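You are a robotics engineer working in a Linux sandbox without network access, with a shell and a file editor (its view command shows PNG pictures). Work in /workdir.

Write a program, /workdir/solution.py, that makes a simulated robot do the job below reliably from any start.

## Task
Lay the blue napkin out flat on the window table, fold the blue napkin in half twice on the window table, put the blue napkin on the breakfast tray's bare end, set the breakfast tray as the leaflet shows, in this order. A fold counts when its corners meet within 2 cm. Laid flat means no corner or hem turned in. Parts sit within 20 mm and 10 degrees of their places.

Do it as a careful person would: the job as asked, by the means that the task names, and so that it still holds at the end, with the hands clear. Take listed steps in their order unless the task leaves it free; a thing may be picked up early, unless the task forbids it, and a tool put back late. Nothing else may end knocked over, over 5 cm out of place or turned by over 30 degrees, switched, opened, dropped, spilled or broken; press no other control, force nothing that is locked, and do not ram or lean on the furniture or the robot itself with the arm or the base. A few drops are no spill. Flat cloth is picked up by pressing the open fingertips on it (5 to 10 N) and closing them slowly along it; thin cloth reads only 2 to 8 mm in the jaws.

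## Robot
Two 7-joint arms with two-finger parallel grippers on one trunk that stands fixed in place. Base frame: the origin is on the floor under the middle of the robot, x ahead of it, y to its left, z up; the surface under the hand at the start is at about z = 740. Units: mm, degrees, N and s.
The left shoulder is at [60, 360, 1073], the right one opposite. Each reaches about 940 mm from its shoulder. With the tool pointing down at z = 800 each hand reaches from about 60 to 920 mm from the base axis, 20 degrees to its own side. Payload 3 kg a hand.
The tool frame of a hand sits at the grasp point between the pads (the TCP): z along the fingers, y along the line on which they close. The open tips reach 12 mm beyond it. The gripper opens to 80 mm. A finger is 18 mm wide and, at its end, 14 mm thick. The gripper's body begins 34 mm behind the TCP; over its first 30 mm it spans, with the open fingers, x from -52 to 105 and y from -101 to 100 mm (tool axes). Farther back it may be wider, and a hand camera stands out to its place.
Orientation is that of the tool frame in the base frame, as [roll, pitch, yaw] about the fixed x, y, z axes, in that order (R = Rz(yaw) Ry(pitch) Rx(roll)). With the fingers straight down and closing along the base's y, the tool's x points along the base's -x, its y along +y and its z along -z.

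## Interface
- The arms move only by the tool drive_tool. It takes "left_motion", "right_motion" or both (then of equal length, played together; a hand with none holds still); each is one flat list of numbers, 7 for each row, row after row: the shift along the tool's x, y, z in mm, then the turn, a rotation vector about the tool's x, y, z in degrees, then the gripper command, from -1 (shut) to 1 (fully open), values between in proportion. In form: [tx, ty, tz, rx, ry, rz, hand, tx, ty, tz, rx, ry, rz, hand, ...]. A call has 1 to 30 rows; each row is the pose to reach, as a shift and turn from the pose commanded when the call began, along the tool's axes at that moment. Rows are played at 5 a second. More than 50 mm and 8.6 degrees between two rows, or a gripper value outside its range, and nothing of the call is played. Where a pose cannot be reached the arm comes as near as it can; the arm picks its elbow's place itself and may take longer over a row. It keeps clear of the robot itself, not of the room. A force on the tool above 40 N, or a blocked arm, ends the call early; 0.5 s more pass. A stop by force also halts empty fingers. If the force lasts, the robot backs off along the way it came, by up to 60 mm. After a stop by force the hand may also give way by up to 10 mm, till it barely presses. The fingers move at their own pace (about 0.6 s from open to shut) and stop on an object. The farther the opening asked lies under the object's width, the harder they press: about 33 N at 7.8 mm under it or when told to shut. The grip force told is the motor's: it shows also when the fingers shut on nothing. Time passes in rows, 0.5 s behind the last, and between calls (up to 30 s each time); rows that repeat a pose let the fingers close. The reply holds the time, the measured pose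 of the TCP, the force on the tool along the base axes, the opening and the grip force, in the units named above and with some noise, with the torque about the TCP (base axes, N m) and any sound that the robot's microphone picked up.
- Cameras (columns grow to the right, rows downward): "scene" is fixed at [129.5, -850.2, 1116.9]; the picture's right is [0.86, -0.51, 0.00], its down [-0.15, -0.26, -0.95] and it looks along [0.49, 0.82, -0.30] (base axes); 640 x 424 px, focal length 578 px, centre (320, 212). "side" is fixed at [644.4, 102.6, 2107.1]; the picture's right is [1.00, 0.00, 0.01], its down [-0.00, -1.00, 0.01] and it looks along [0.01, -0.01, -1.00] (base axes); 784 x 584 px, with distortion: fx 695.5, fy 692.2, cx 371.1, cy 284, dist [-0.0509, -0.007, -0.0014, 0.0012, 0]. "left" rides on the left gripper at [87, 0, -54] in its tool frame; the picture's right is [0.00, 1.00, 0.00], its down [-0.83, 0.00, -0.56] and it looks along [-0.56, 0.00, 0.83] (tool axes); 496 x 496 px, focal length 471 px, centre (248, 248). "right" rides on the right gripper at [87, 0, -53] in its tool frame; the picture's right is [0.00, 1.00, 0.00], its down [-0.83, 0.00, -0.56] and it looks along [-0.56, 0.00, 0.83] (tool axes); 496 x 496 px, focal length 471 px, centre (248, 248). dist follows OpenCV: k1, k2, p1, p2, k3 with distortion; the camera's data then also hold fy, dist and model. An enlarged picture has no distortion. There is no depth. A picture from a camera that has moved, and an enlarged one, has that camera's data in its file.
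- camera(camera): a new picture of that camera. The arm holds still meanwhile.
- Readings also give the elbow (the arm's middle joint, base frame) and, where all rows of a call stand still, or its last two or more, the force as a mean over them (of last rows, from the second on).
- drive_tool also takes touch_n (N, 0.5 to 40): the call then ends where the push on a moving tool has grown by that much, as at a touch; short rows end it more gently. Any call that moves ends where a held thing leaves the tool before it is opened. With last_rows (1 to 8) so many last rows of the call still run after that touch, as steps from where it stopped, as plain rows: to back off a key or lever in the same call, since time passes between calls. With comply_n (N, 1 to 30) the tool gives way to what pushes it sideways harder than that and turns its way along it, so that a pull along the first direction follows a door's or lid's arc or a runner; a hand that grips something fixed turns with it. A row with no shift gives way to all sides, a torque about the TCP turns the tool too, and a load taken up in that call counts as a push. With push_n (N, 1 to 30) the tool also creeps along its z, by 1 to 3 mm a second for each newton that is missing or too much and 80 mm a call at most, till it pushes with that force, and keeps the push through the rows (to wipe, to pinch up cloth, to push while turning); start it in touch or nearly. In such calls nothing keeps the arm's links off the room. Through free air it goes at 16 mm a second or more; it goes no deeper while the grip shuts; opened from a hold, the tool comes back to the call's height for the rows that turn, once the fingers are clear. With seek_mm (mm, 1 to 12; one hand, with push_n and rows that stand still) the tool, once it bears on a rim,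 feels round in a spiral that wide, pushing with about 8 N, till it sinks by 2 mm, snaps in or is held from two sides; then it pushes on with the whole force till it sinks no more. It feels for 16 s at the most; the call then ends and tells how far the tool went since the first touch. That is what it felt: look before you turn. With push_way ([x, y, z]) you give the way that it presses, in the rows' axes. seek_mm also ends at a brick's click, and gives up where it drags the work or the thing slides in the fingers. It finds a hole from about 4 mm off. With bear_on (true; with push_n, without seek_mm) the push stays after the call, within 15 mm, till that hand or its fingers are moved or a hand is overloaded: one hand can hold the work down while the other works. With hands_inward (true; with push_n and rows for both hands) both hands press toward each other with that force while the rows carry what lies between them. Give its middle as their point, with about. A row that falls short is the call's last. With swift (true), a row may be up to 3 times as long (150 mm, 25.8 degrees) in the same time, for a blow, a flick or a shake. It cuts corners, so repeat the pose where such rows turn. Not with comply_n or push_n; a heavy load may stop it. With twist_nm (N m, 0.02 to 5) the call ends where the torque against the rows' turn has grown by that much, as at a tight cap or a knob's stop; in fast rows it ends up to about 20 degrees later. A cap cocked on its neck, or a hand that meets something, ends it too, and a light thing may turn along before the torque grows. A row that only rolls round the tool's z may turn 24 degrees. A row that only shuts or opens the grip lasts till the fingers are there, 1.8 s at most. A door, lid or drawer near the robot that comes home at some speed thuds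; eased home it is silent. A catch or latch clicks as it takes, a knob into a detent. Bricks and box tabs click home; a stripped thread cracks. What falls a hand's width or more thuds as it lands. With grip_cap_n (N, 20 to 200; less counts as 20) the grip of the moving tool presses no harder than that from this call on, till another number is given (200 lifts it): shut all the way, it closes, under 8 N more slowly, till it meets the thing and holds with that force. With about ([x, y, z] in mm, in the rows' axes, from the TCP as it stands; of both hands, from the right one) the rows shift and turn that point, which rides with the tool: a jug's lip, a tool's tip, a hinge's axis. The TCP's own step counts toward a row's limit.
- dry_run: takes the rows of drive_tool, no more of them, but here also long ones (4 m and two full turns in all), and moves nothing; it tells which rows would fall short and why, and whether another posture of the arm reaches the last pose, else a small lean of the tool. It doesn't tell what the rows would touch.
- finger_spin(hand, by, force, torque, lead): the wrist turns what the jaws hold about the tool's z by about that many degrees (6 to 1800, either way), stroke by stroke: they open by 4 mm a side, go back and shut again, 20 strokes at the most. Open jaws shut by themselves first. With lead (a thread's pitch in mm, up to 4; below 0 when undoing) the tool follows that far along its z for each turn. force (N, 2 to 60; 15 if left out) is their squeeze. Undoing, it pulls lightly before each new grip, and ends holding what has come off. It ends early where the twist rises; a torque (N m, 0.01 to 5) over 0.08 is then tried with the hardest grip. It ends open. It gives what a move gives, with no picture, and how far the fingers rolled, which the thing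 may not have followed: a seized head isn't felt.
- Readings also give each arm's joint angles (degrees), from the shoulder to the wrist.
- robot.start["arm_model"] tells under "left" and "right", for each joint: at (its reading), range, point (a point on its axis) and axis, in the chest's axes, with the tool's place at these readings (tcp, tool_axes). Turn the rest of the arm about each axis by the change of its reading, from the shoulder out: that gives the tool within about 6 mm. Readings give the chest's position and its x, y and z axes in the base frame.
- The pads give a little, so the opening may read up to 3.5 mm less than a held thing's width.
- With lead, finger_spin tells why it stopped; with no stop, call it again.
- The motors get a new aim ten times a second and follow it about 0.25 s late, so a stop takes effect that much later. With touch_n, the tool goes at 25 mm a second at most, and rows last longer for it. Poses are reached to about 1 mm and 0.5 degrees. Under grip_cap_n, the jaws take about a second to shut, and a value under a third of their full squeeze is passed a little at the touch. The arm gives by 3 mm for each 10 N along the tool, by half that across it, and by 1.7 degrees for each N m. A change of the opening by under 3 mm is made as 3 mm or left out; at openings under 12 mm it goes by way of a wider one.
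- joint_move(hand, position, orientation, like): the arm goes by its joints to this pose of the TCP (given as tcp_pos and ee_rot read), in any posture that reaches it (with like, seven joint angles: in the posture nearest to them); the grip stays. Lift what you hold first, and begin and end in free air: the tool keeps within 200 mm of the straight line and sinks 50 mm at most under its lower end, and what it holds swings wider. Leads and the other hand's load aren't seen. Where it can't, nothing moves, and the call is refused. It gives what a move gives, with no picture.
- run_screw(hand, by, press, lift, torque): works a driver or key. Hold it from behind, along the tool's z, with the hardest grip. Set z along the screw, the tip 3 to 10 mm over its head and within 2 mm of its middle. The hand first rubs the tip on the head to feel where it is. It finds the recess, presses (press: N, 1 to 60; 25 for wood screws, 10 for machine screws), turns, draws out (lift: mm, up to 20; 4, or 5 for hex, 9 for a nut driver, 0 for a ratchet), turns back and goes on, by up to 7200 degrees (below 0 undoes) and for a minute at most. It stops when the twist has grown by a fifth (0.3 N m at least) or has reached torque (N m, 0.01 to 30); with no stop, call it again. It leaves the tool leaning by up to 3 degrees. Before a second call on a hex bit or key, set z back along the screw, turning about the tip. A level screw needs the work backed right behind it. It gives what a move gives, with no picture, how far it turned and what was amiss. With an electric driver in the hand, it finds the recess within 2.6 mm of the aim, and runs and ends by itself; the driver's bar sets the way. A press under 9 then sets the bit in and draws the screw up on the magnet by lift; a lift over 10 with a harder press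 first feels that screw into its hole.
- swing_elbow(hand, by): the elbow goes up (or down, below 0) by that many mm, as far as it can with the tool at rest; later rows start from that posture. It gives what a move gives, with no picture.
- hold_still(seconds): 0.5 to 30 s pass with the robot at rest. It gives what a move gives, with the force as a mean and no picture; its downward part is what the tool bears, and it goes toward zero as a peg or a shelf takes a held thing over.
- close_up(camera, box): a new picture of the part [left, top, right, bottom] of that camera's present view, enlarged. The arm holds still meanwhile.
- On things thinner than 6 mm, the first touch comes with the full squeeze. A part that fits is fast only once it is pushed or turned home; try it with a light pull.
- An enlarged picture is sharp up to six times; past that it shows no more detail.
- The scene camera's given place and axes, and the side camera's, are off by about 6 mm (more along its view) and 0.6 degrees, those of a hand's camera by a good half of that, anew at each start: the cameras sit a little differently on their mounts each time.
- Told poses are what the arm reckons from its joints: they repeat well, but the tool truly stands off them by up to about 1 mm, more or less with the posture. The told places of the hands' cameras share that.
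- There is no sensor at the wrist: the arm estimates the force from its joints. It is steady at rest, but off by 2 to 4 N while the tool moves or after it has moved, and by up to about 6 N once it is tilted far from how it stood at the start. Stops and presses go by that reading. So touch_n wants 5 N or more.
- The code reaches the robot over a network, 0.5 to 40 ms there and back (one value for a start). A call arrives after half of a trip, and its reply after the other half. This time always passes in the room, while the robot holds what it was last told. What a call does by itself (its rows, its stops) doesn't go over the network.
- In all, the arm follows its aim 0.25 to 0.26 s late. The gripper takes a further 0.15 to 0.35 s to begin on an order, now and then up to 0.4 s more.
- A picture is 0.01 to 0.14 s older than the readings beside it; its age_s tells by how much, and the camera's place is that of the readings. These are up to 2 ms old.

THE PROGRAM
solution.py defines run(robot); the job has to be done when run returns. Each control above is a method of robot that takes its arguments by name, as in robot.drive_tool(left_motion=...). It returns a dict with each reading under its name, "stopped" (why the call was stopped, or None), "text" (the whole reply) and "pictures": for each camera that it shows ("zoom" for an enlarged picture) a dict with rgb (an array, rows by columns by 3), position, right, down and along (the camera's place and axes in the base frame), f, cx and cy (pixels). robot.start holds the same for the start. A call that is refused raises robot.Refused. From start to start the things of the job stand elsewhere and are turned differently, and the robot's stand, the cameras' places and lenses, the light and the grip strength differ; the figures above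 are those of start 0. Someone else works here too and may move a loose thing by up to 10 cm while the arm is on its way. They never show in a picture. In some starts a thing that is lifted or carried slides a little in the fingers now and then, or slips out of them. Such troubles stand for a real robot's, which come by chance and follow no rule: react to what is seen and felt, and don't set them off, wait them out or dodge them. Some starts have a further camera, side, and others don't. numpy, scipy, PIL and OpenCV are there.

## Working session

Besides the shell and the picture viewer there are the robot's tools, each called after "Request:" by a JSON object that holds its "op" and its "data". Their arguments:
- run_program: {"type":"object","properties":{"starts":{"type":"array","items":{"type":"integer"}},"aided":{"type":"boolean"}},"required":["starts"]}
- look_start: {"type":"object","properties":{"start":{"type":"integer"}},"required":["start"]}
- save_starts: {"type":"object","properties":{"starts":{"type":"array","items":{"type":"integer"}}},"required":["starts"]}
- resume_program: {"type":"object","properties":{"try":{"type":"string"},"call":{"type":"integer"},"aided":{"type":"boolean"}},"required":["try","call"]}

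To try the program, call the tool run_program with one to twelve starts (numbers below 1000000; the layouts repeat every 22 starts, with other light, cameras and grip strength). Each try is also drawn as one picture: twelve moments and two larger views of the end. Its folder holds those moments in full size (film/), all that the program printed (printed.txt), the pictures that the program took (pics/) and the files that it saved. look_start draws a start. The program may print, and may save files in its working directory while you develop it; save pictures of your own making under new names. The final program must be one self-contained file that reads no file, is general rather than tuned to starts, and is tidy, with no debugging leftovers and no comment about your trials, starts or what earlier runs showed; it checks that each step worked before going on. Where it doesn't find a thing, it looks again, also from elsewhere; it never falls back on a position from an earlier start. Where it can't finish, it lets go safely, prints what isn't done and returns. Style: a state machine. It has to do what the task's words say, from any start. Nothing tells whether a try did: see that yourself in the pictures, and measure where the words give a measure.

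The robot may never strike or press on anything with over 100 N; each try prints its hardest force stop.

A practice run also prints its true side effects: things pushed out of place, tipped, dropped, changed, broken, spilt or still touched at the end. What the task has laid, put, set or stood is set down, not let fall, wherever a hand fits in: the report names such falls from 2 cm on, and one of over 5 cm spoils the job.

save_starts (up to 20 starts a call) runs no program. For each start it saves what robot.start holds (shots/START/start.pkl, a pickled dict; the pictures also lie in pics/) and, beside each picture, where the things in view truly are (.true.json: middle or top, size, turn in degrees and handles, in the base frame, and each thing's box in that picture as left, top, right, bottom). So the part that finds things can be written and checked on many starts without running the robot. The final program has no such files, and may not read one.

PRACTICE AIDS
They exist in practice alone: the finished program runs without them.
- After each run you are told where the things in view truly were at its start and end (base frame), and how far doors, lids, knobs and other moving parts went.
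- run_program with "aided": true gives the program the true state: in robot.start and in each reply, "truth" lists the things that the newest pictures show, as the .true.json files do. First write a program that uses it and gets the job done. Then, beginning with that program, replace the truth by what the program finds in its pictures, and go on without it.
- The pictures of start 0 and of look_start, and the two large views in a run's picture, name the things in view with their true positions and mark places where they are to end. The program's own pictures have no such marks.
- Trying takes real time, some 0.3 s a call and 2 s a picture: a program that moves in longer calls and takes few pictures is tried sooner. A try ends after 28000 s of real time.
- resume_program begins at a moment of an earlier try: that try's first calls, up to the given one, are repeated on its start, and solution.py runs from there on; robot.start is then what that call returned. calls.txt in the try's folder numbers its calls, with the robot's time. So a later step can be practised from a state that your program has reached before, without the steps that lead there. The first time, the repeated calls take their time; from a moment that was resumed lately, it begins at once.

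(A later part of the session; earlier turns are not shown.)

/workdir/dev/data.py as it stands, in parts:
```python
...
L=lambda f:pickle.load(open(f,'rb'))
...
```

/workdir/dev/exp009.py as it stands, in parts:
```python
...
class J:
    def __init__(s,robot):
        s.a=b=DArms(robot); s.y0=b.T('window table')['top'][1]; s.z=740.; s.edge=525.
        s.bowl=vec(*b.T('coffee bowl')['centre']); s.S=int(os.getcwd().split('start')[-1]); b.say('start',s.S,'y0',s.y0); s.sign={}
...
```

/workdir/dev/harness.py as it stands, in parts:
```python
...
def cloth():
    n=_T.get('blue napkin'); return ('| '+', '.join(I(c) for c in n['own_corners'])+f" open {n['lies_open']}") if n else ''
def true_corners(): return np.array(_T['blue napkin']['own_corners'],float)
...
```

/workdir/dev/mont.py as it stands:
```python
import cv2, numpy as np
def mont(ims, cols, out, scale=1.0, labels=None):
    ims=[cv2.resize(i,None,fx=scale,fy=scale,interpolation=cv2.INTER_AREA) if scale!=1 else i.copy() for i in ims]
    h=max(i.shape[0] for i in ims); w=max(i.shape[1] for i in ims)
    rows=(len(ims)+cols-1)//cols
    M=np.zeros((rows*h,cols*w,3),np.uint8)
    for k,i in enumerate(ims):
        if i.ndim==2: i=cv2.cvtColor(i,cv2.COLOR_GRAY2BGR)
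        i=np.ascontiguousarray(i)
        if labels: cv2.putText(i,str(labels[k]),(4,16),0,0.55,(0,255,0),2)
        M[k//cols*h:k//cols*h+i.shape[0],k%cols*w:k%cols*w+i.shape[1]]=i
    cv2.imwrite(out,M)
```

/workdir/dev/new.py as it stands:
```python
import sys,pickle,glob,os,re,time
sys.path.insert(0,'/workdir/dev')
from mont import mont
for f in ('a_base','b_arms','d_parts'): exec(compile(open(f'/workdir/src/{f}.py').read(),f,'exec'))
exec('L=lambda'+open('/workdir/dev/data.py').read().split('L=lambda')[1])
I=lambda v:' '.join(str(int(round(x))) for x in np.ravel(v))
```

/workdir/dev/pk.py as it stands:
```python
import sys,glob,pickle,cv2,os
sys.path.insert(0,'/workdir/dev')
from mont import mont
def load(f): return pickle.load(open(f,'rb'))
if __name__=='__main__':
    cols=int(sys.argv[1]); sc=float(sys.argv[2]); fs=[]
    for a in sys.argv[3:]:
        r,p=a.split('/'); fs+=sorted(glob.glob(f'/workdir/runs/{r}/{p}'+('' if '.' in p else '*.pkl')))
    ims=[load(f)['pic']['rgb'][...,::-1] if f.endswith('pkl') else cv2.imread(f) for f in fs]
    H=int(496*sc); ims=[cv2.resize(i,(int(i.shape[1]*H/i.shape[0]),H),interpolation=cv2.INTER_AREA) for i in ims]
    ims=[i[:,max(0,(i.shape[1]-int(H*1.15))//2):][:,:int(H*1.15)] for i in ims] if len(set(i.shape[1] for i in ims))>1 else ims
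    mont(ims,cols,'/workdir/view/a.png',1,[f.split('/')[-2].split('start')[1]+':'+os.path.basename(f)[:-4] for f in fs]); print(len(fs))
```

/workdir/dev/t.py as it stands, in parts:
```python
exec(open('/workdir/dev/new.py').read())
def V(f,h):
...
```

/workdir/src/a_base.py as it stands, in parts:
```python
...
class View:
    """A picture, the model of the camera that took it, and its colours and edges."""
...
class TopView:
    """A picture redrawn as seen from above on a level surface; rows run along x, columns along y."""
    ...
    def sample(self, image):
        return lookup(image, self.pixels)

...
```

View /workdir/start0/pics/000_scene.png

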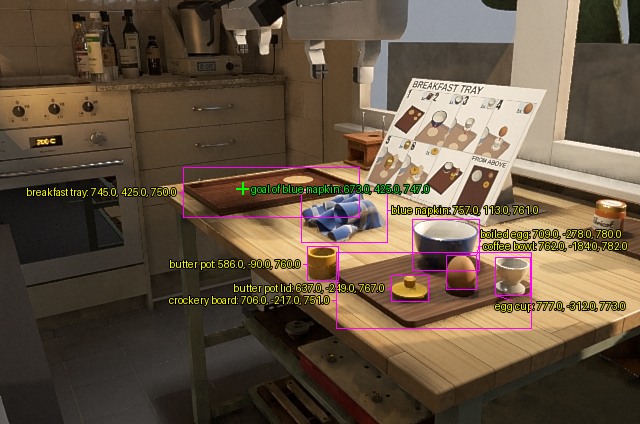

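View /workdir/start0/pics/000_side.png

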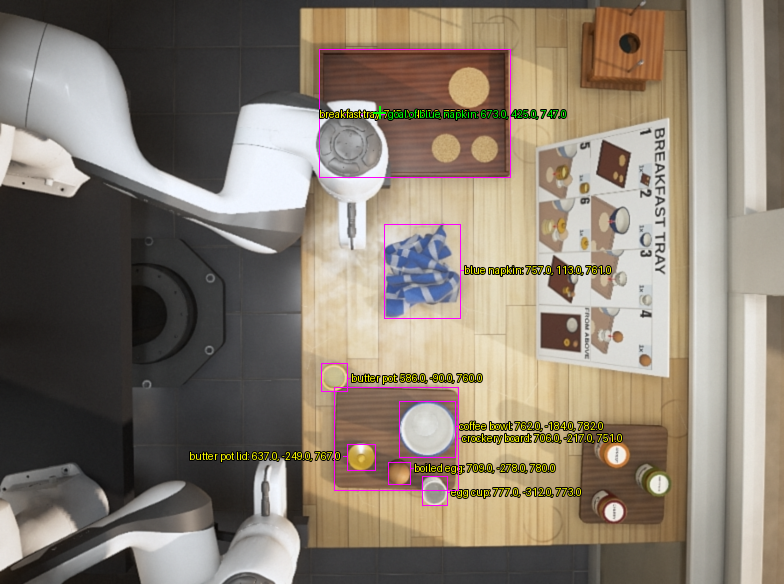

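```bash
cd /workdir; python dev/pk.py 4 0.8 '016_start4*/p011_zoom.pkl' '016_start5*/p011_zoom.pkl' '016_start6*/p011_zoom.pkl'; cat runs/009_start8/log.txt | cut -c1-220 | head -40
```

```text
10
start 8 y0 50.0
spikes [(95, '770 155'), (101, '641 -18'), (113, '665 128'), (115, '719 -58')]
#13 22s pinched: L[769 126 754|-3] w3.7 fz7 R[449 -330 1080|57] w79.9 fz-1 | 720 96 741, 758 150 741, 681 -27 741, 639 -22 745 open 0.2
#15 27s hang: L[440 60 1200|-40] w2.4 fz-1 R[450 -330 1080|57] w79.9 fz0 | 426 44 920, 436 85 1175, 435 92 905, 432 103 774 open 0.14
#16 32s laid: L[801 338 890|-40] w2.4 fz-1 R[450 -330 1080|57] w79.9 fz1 | 795 109 741, 803 351 857, 593 216 741, 497 163 691 open 0.48
tip 527 153 angle 70 span 362 anchor off 35 tip off 31
#21 42s pinched: L[802 338 890|-40] w2.4 fz-0 R[609 169 755|-2] w1.4 fz6 | 798 107 741, 803 351 857, 594 205 741, 498 155 692 open 0.48
#23 46s two: L[568 232 1041|-30] w3.7 fz1 R[569 -82 1040|0] w1.4 fz0 | 576 203 759, 552 255 1034, 589 -45 965, 554 -105 793 open 0.11
#24 49s laid3: L[770 230 860|-30] w3.7 fz1 R[770 -83 862|0] w1.4 fz-1 | 577 210 741, 756 253 848, 805 -48 793, 612 -120 743 open 0.6
#27 55s rel: L[780 257 855|-30] w2.4 fz-0 R[540 24 951|15] w79.6 fz0 | 560 226 741, 777 265 820, 820 0 753, 657 -94 743 open 0.59
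X 569 196 106 off 31
#31 66s pinched: L[780 257 855|-30] w2.4 fz-0 R[598 190 755|73] w2.0 fz8 | 581 220 745, 777 262 819, 815 15 752, 653 -84 743 open 0.54
away 0 yaws {'left': np.float64(44.99999999999999), 'right': np.float64(135.0)}
#33 72s adjacent: L[680 194 1090|45] w2.4 fz1 R[678 -50 1091|135] w2.0 fz-0 | 664 -42 1047, 655 191 1065, 697 142 834, 665 -105 826 open 0.12
D260 fy -4.1 2.6 w 2.4 2.0
D270 fy -7.3 6.0 w 2.7 2.0
D280 fy -5.6 5.4 w 2.7 2.0
#38 80s flat?: L[564 208 758|45] w2.0 fz1 R[566 -65 757|135] w2.0 fz1 | 543 -80 741, 534 189 752, 860 193 741, 831 -135 743 open 0.88
#41 86s RESULT: L[541 83 1121|-0] w79.9 fz1 R[450 -330 1050|55] w79.9 fz-2 | 538 -91 741, 535 158 762, 858 193 741, 831 -135 743 open 0.89
dists 250 296 326 329 417 428
spikes [(116, '564 181')]
#47 95s pinched: L[577 155 754|26] w9.9 fz5 R[450 -330 1080|57] w79.9 fz-1 | 513 -83 741, 550 153 771, 857 197 741, 824 -130 743 open 0.89
#49 100s hang: L[440 61 1200|-40] w9.2 fz1 R[450 -330 1080|57] w79.9 fz-1 | 511 76 898, 432 91 1211, 456 73 913, 438 5 766 open 0.15
#50 105s laid: L[800 339 889|-40] w9.2 fz2 R[450 -330 1080|57] w79.9 fz-0 | 635 158 741, 791 371 876, 640 222 744, 530 66 742 open 0.44
tip 530 72 angle 104 span 407 anchor off 35 tip off 6
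#55 113s pinched: L[800 339 889|-40] w9.2 fz-1 R[607 102 754|9] w2.0 fz8 | 635 158 741, 791 371 876, 642 221 745, 538 69 743 open 0.43
#57 118s two: L[569 233 1039|-30] w9.2 fz-0 R[571 -82 1040|0] w2.0 fz-2 | 547 64 772, 553 263 1028, 579 26 838, 500 -79 1005 open 0.22
#58 121s laid3: L[769 233 859|-30] w9.5 fz0 R[769 -83 859|-0] w2.0 fz-1 | 589 67 741, 760 263 843, 693 19 741, 703 -93 815 open 0.42
#61 126s rel: L[780 258 856|-30] w8.8 fz1 R[540 25 949|15] w79.9 fz-1 | 584 74 741, 759 278 838, 693 42 741, 754 -109 741 open 0.53
X 589 79 105 off 7
#65 138s pinched: L[780 258 856|-30] w8.8 fz-0 R[618 84 754|96] w2.0 fz8 | 609 78 740, 765 279 836, 690 45 741, 759 -112 741 open 0.53
away 0 yaws {'left': np.float64(44.99999999999999), 'right': np.float64(135.0)}
#67 143s adjacent: L[680 195 1090|45] w9.5 fz2 R[680 -50 1090|135] w2.0 fz-0 | 686 -56 1072, 648 198 1079, 651 221 798, 727 -95 792 open 0.14
D260 fy -1.6 0.8 w 9.5 2.0
D270 fy -0.2 0.2 w 9.5 2.0
D280 fy -1.8 1.1 w 9.5 2.0
#72 152s flat?: L[565 207 758|45] w9.5 fz1 R[566 -63 758|135] w2.0 fz-0 | 567 -71 740, 535 207 767, 834 249 741, 865 -85 741 open 0.92
#75 158s RESULT: L[539 81 1121|-0] w79.6 fz0 R[450 -330 1050|55] w79.9 fz-1 | 547 -96 741, 525 219 741, 834 249 741, 865 -85 741 open 0.95
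dists 310 316 318 335 449 456
#80 172s pinched: L[565 188 754|50] w2.7 fz7 R[450 -330 1051|55] w79.9 fz-1 | 520 -84 741, 545 204 741, 822 249 741, 846 -69 741 open 0.91
```

View /workdir/view/a.png

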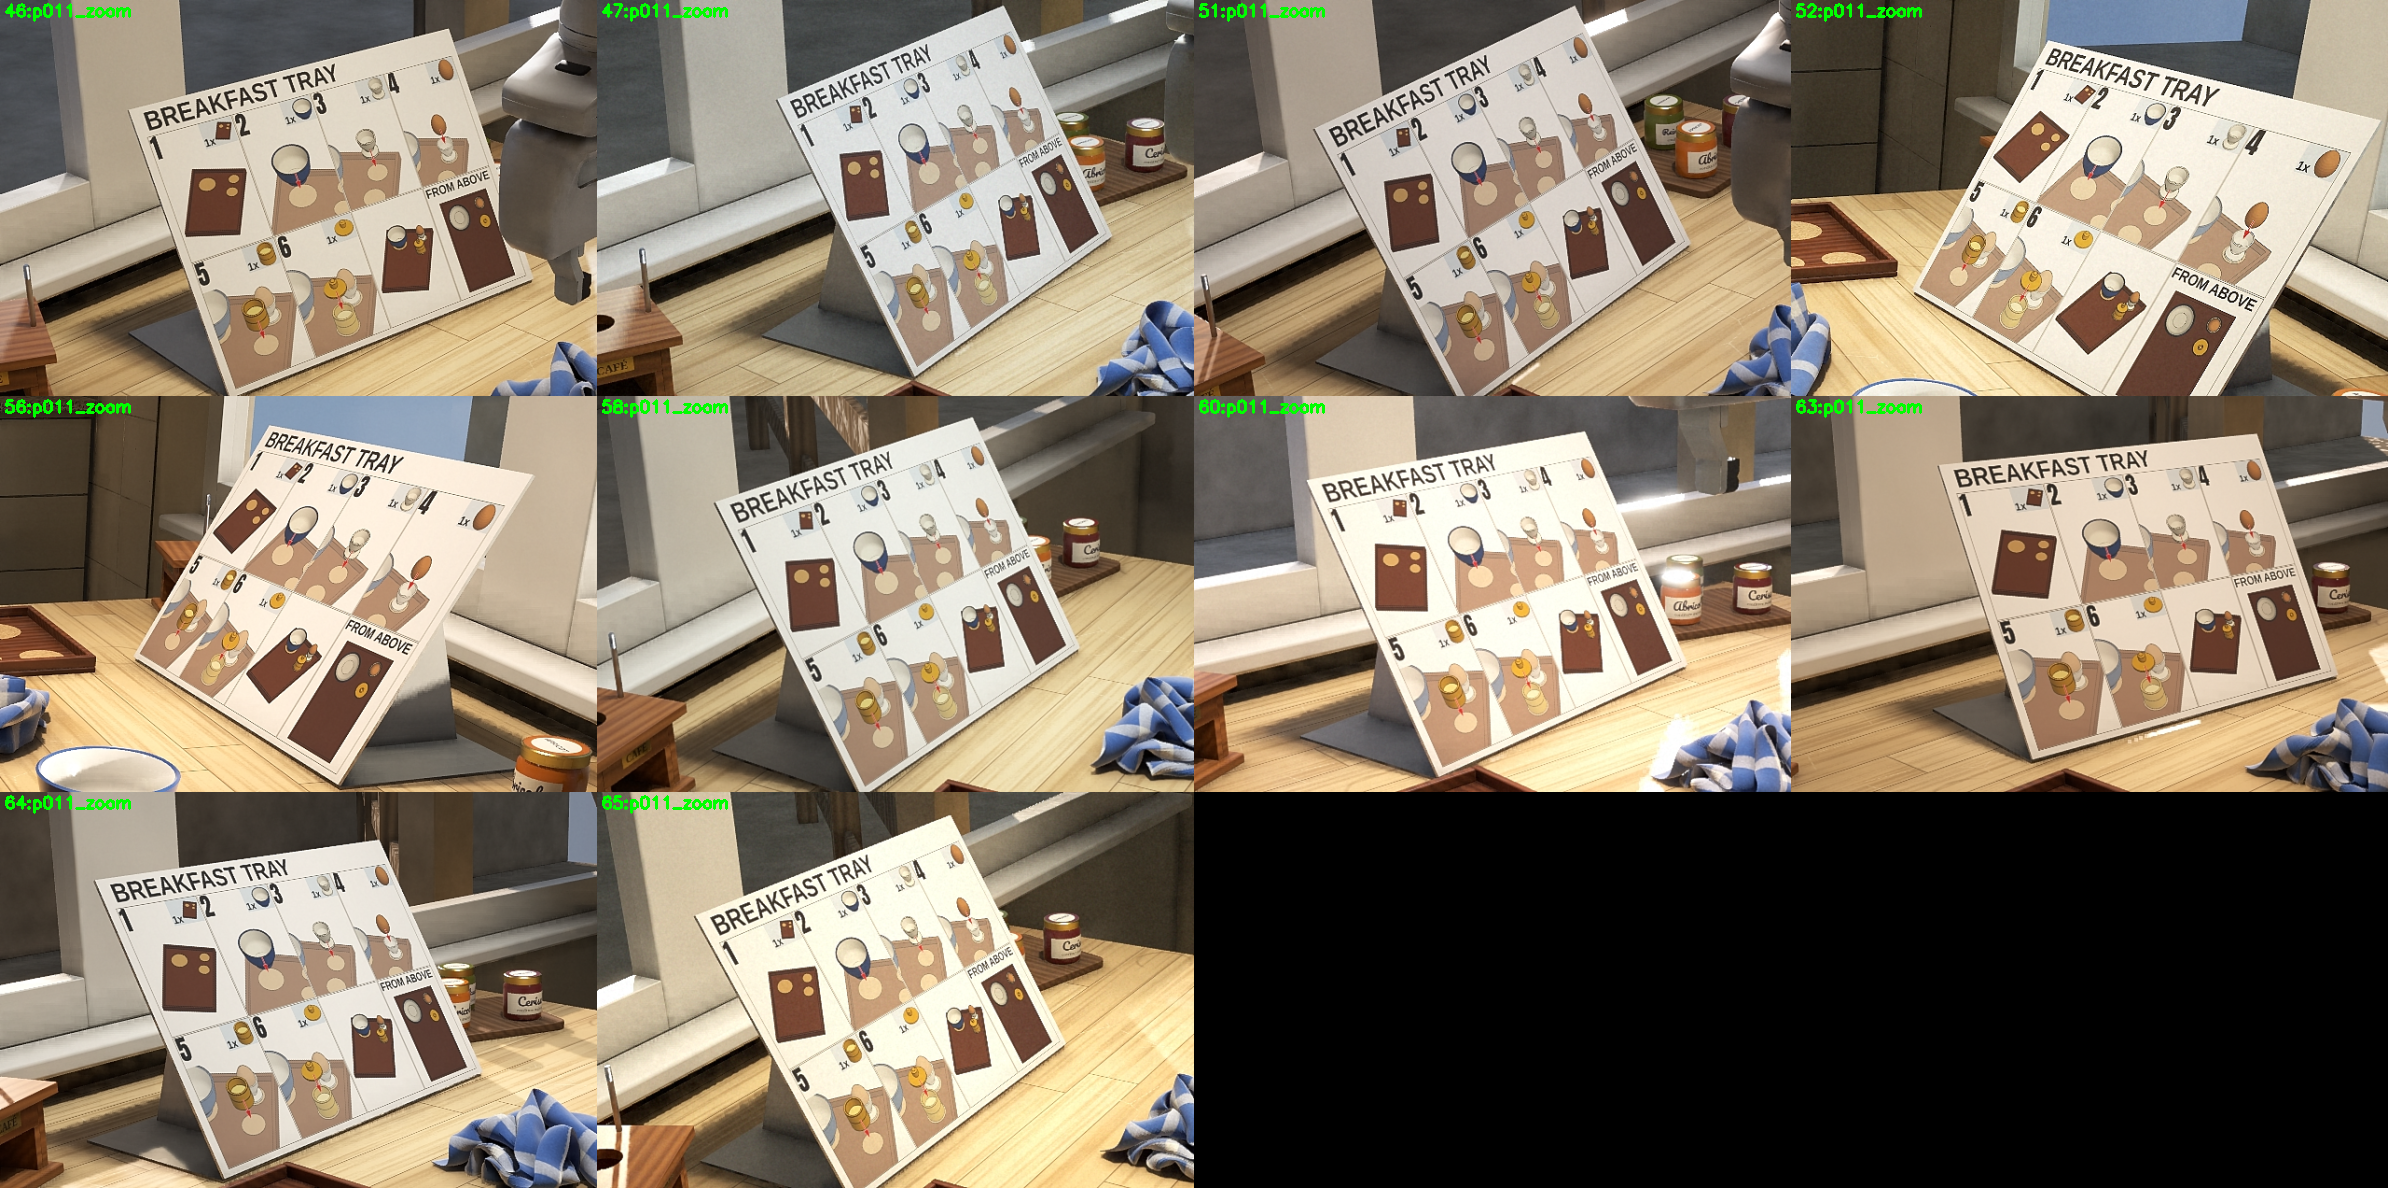

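```bash
cd /workdir; python dev/at.py 009 6 0.62 'RESULT|rel:' o
```

```text
36
```

View /workdir/view/a.png

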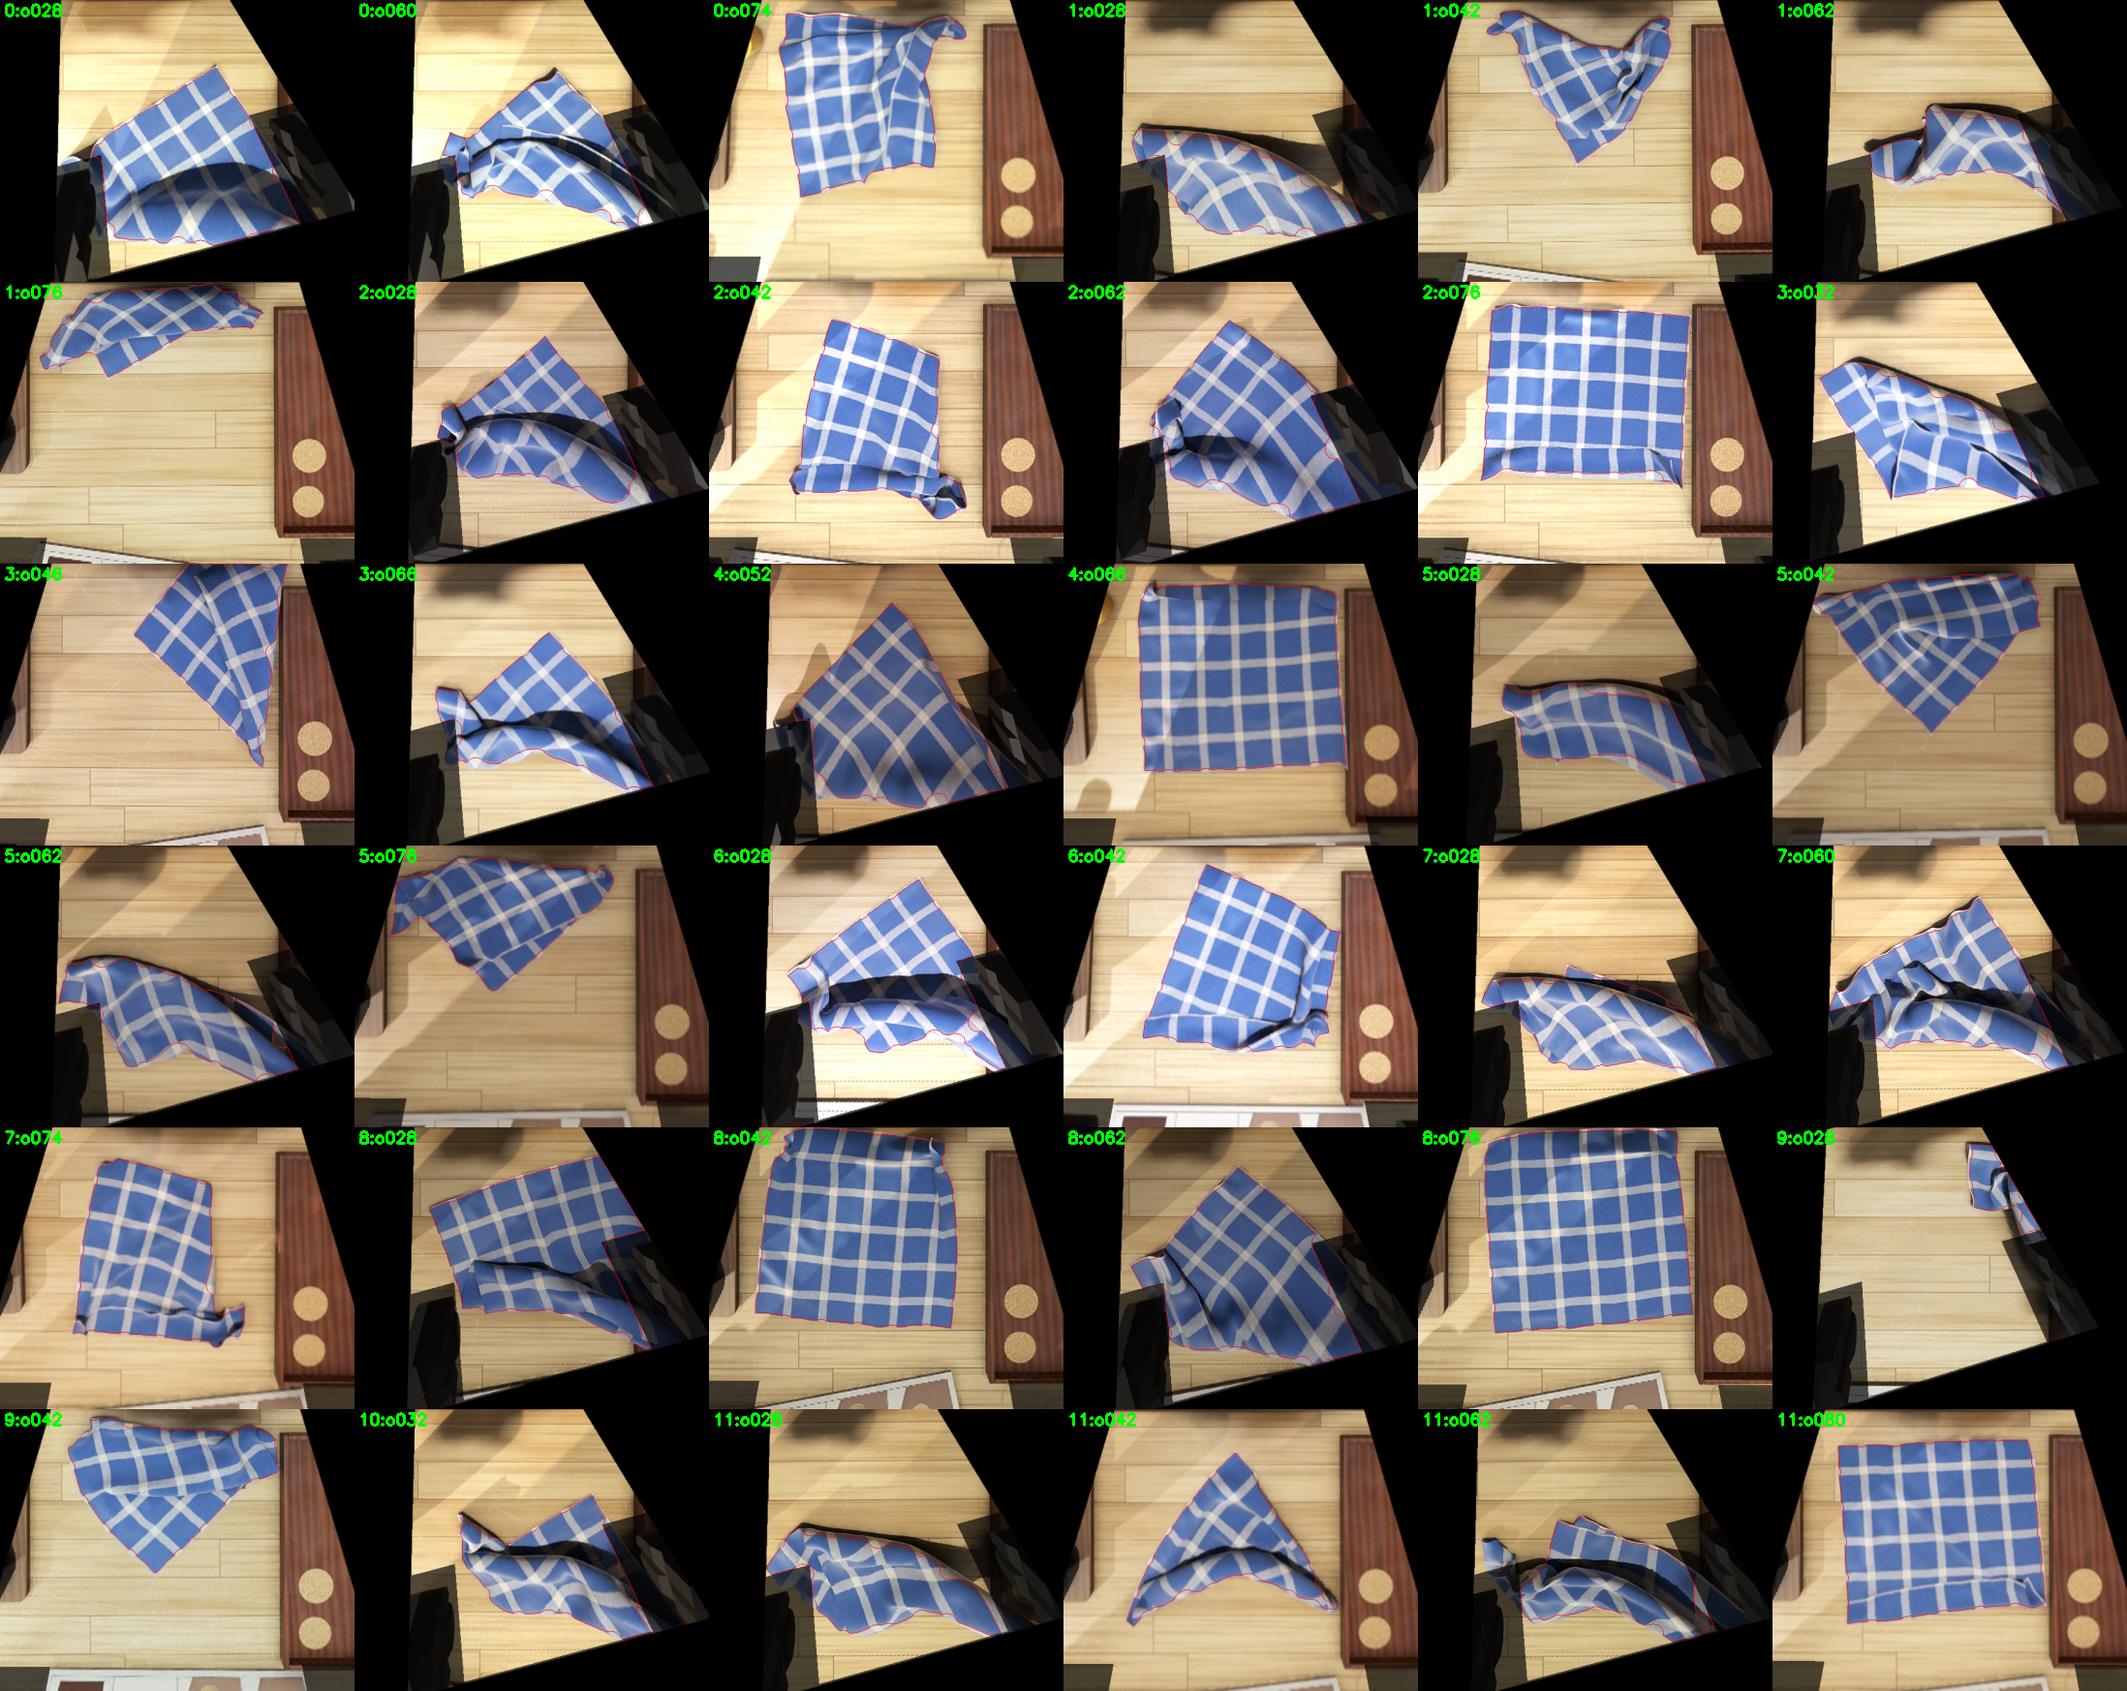

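```bash
cd /workdir; python dev/pk.py 2 1.5 009_start8/p076 009_start2/p076 009_start11/p080 009_start4/p066; grep -h -E "RESULT|LOST|FAILED" runs/009_start*/log.txt | sed 's/L\[.*|  *//' | cut -c1-150 | awk '{print $1,$2,$3,$(NF-1),$NF}' | tr '\n' ';'; grep -h TEST runs/009_start8/log.txt runs/01[01]_*/log.txt | cut -c1-120
```

```text
4
PINCH FAILED 44 FAILED 44;PINCH FAILED 60 FAILED 60;LOST X pinch X pinch;#73 155s RESULT: open 0.59;#41 77s RESULT: open 0.36;#75 165s RESULT: open 0.3;PINCH FAILED 44 FAILED 44;PINCH FAILED 44 FAILED 44;PINCH FAILED 60 FAILED 60;LOST X pinch X pinch;PINCH FAILED 44 FAILED 44;PINCH FAILED 60 FAILED 60;LOST hem pinch hem pinch;#41 86s RESULT: open 0.36;PINCH FAILED 44 FAILED 44;#79 179s RESULT: open 0.83;#41 87s RESULT: open 0.51;#75 160s RESULT: open 0.82;PINCH FAILED 44 FAILED 44;#45 89s RESULT: open 0.46;LOST slipped  LOST slipped;PINCH FAILED 44 FAILED 44;PINCH FAILED 60 FAILED 60;LOST hem pinch hem pinch;#65 146s RESULT: open 0.88;#41 78s RESULT: open 0.51;#75 159s RESULT: open 0.44;#41 80s RESULT: open 0.62;PINCH FAILED 44 FAILED 44;PINCH FAILED 60 FAILED 60;LOST anchor pinch anchor pinch;LOST slipped  LOST slipped;#73 158s RESULT: open 0.54;#41 86s RESULT: open 0.89;#75 158s RESULT: open 0.95;#41 85s RESULT: open 0.49;PINCH FAILED 44 FAILED 44;PINCH FAILED 60 FAILED 60;LOST anchor pinch anchor pinch;TEST left d 60 20 4 w 2.4 corner rel -5 -17 -32 moved 1 6
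TEST left y 60 -5 4 w 3.1 corner rel -17 1 -11 moved -9 -2
TEST left d 32 2 3 w 3.1 corner rel -3 -5 -21 moved -8 -2
TEST left x 24 5 2 w 0.0 corner rel -21 -5 -60 moved -5 8
TEST left d 32 7 3 w 3.1 corner rel -2 -9 -42 moved 6 -19
TEST right x 32 7 3 w 2.0 corner rel -22 -37 -58 moved 2 -14
TEST right x 44 4 4 w 2.4 corner rel -25 -29 -70 moved -2 5
TEST right y 44 7 4 w 2.0 corner rel -41 -27 -81 moved 2 -6
TEST right d 44 7 1 w 0.0 corner rel -11 -20 -136 moved 5 -2
TEST right x 44 10 1 w 2.0 corner rel -23 -39 -99 moved 4 -13grep: runs/01[01]_*/log.txt: No such file or directory
```

View /workdir/view/a.png

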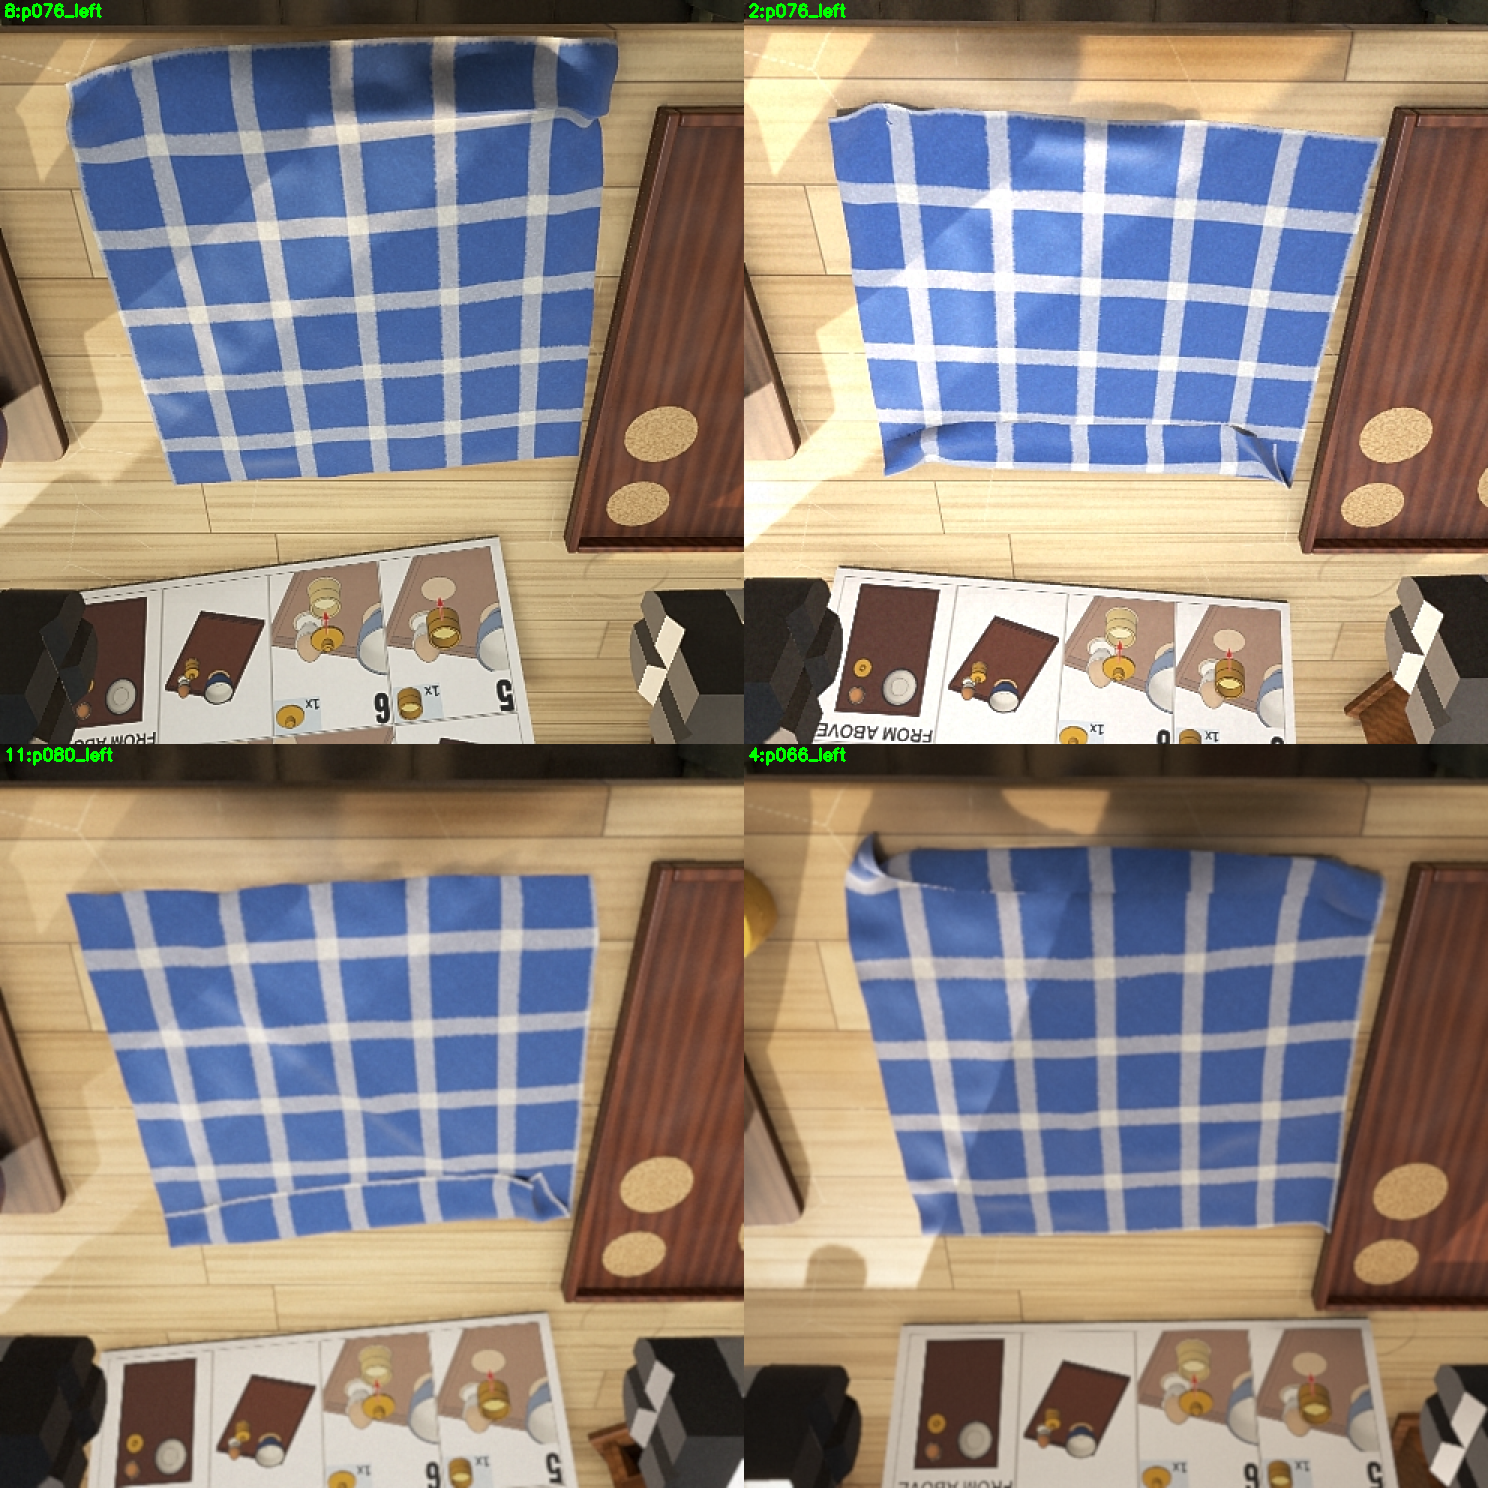

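```bash
cd /workdir; cat dev/data.py | head -30; cat runs/013_start8/log.txt | cut -c1-200; python - <<'E'
exec(open('/workdir/dev/new.py').read())
ims=[]
for f in ('009_start8/p076_left','009_start2/p076_left','009_start11/p080_left'):
    p=L('runs/'+f+'.pkl'); v=View(p['pic']); T={t['name']:t for t in p['truth']}; y0=T['window table']['top'][1]
    t=TopView(v,(500,y0-180),(900,y0+220),741,cell=0.6); im=t.sample(v.rgb)[...,::-1].copy()
    for i,c in enumerate(T['blue napkin']['own_corners']): cv2.putText(im,str(i),(int((c[1]-t.low[1])/.6),int((c[0]-500)/.6)),0,.7,(0,0,255),2)
    ims.append(im)
mont(ims,3,'view/a.png')
E
```

```text
import sys,pickle,glob,os,re
sys.path.insert(0,'/workdir/dev')
exec(open('/workdir/old/src1/a_base.py').read())
from mont import mont
L=lambda f:pickle.load(open(f,'rb'))
NAMES=dict(bowl='coffee bowl',cup='egg cup',egg='boiled egg',pot='butter pot',lid='butter pot lid')
def runs(*rs): return [d for r in rs for d in sorted(glob.glob(f'/workdir/runs/{r}_start*'),key=lambda d:int(d.split('start')[1]))]
def pics(d,hand,last=999):
    return [L(f) for f in sorted(glob.glob(f'{d}/p*_{hand}.pkl')) if int(os.path.basename(f)[1:4])<=last]
def alltruth(ps):
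    T={}
    for p in ps:
        for t in p['truth'] or []: T.setdefault(t['name'],t)
    return T
def tool(p,hand):
    n=p['now']; return np.array(n[hand+'_tcp_pos']),Rotation.from_euler('xyz',n[hand+'_ee_rot'],degrees=True).as_matrix()
def sets():
    for d in runs('009','014'):
        last=8 if '009_' in d else 99
        yield d,{h:pics(d,h,last) for h in HANDS}
#4 172s pinched: L[681 223 753|-84] w2.0 fz7 R[706 -79 754|92] w2.4 fz7 | 564 -103 743, 533 222 741, 810 250 741, 851 -81 741 open 0.86
#5 177s turned: L[854 -51 924|-180] w2.0 fz1 R[556 -50 925|0] w2.4 fz-1 | 550 -54 763, 875 -45 769, 876 -45 767, 541 -56 757 open 0.08
#6 179s laid: L[855 146 760|-180] w2.0 fz-0 R[555 144 760|-0] w2.4 fz-1 | 545 -2 741, 875 -2 742, 874 -3 742, 537 -10 741 open 0.48
#9 188s FOLD1: L[560 70 1059|0] w79.6 fz0 R[450 -329 1050|55] w79.6 fz-1 | 545 -2 741, 875 -2 742, 874 -3 742, 537 -10 741 open 0.51
#14 203s pinched: L[706 132 755|-89] w6.5 fz9 R[710 7 757|91] w5.4 fz9 | 579 -4 741, 846 -3 745, 839 -7 743, 574 -12 741 open 0.41
#15 205s up: L[705 134 930|-89] w2.7 fz-1 R[706 4 929|91] w4.4 fz0 | 693 5 777, 709 1 773, 711 -2 779, 693 -3 774 open 0.06
#18 209s laid: L[756 134 767|-89] w2.7 fz0 R[758 4 767|91] w4.4 fz0 | 621 8 741, 632 1 741, 639 -7 741, 617 1 743 open 0.21
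#21 215s FOLD2: L[560 71 980|0] w79.6 fz0 R[450 -330 1049|55] w79.6 fz-1 | 622 8 741, 631 2 741, 639 -6 741, 618 1 743 open 0.25
634 161 620 -3 810 147 797 -18
#25 223s pinched: L[778 64 754|-95] w4.1 fz8 R[450 -329 1050|55] w79.6 fz-0 | 652 4 741, 656 -2 741, 665 -10 741, 649 -2 744 open 0.22
#26 226s up: L[780 67 930|-95] w3.7 fz2 R[450 -329 1050|55] w79.6 fz-1 | 758 -1 799, 772 -2 794, 769 -5 797, 756 -9 796 open 0.08
#28 229s over: L[580 374 941|-90] w3.7 fz-0 R[451 -329 1050|55] w79.6 fz-1 | 562 306 809, 576 305 804, 573 303 808, 561 297 807 open 0.08
#30 233s laid: L[732 377 773|-90] w3.7 fz0 R[450 -329 1050|55] w79.6 fz-1 | 614 303 748, 619 307 748, 628 298 748, 607 303 748 open 0.21
#33 239s TRAY: L[540 375 999|0] w79.9 fz-0 R[450 -330 1050|55] w79.6 fz0 | 615 303 748, 619 307 748, 628 298 748, 607 302 748 open 0.25
```

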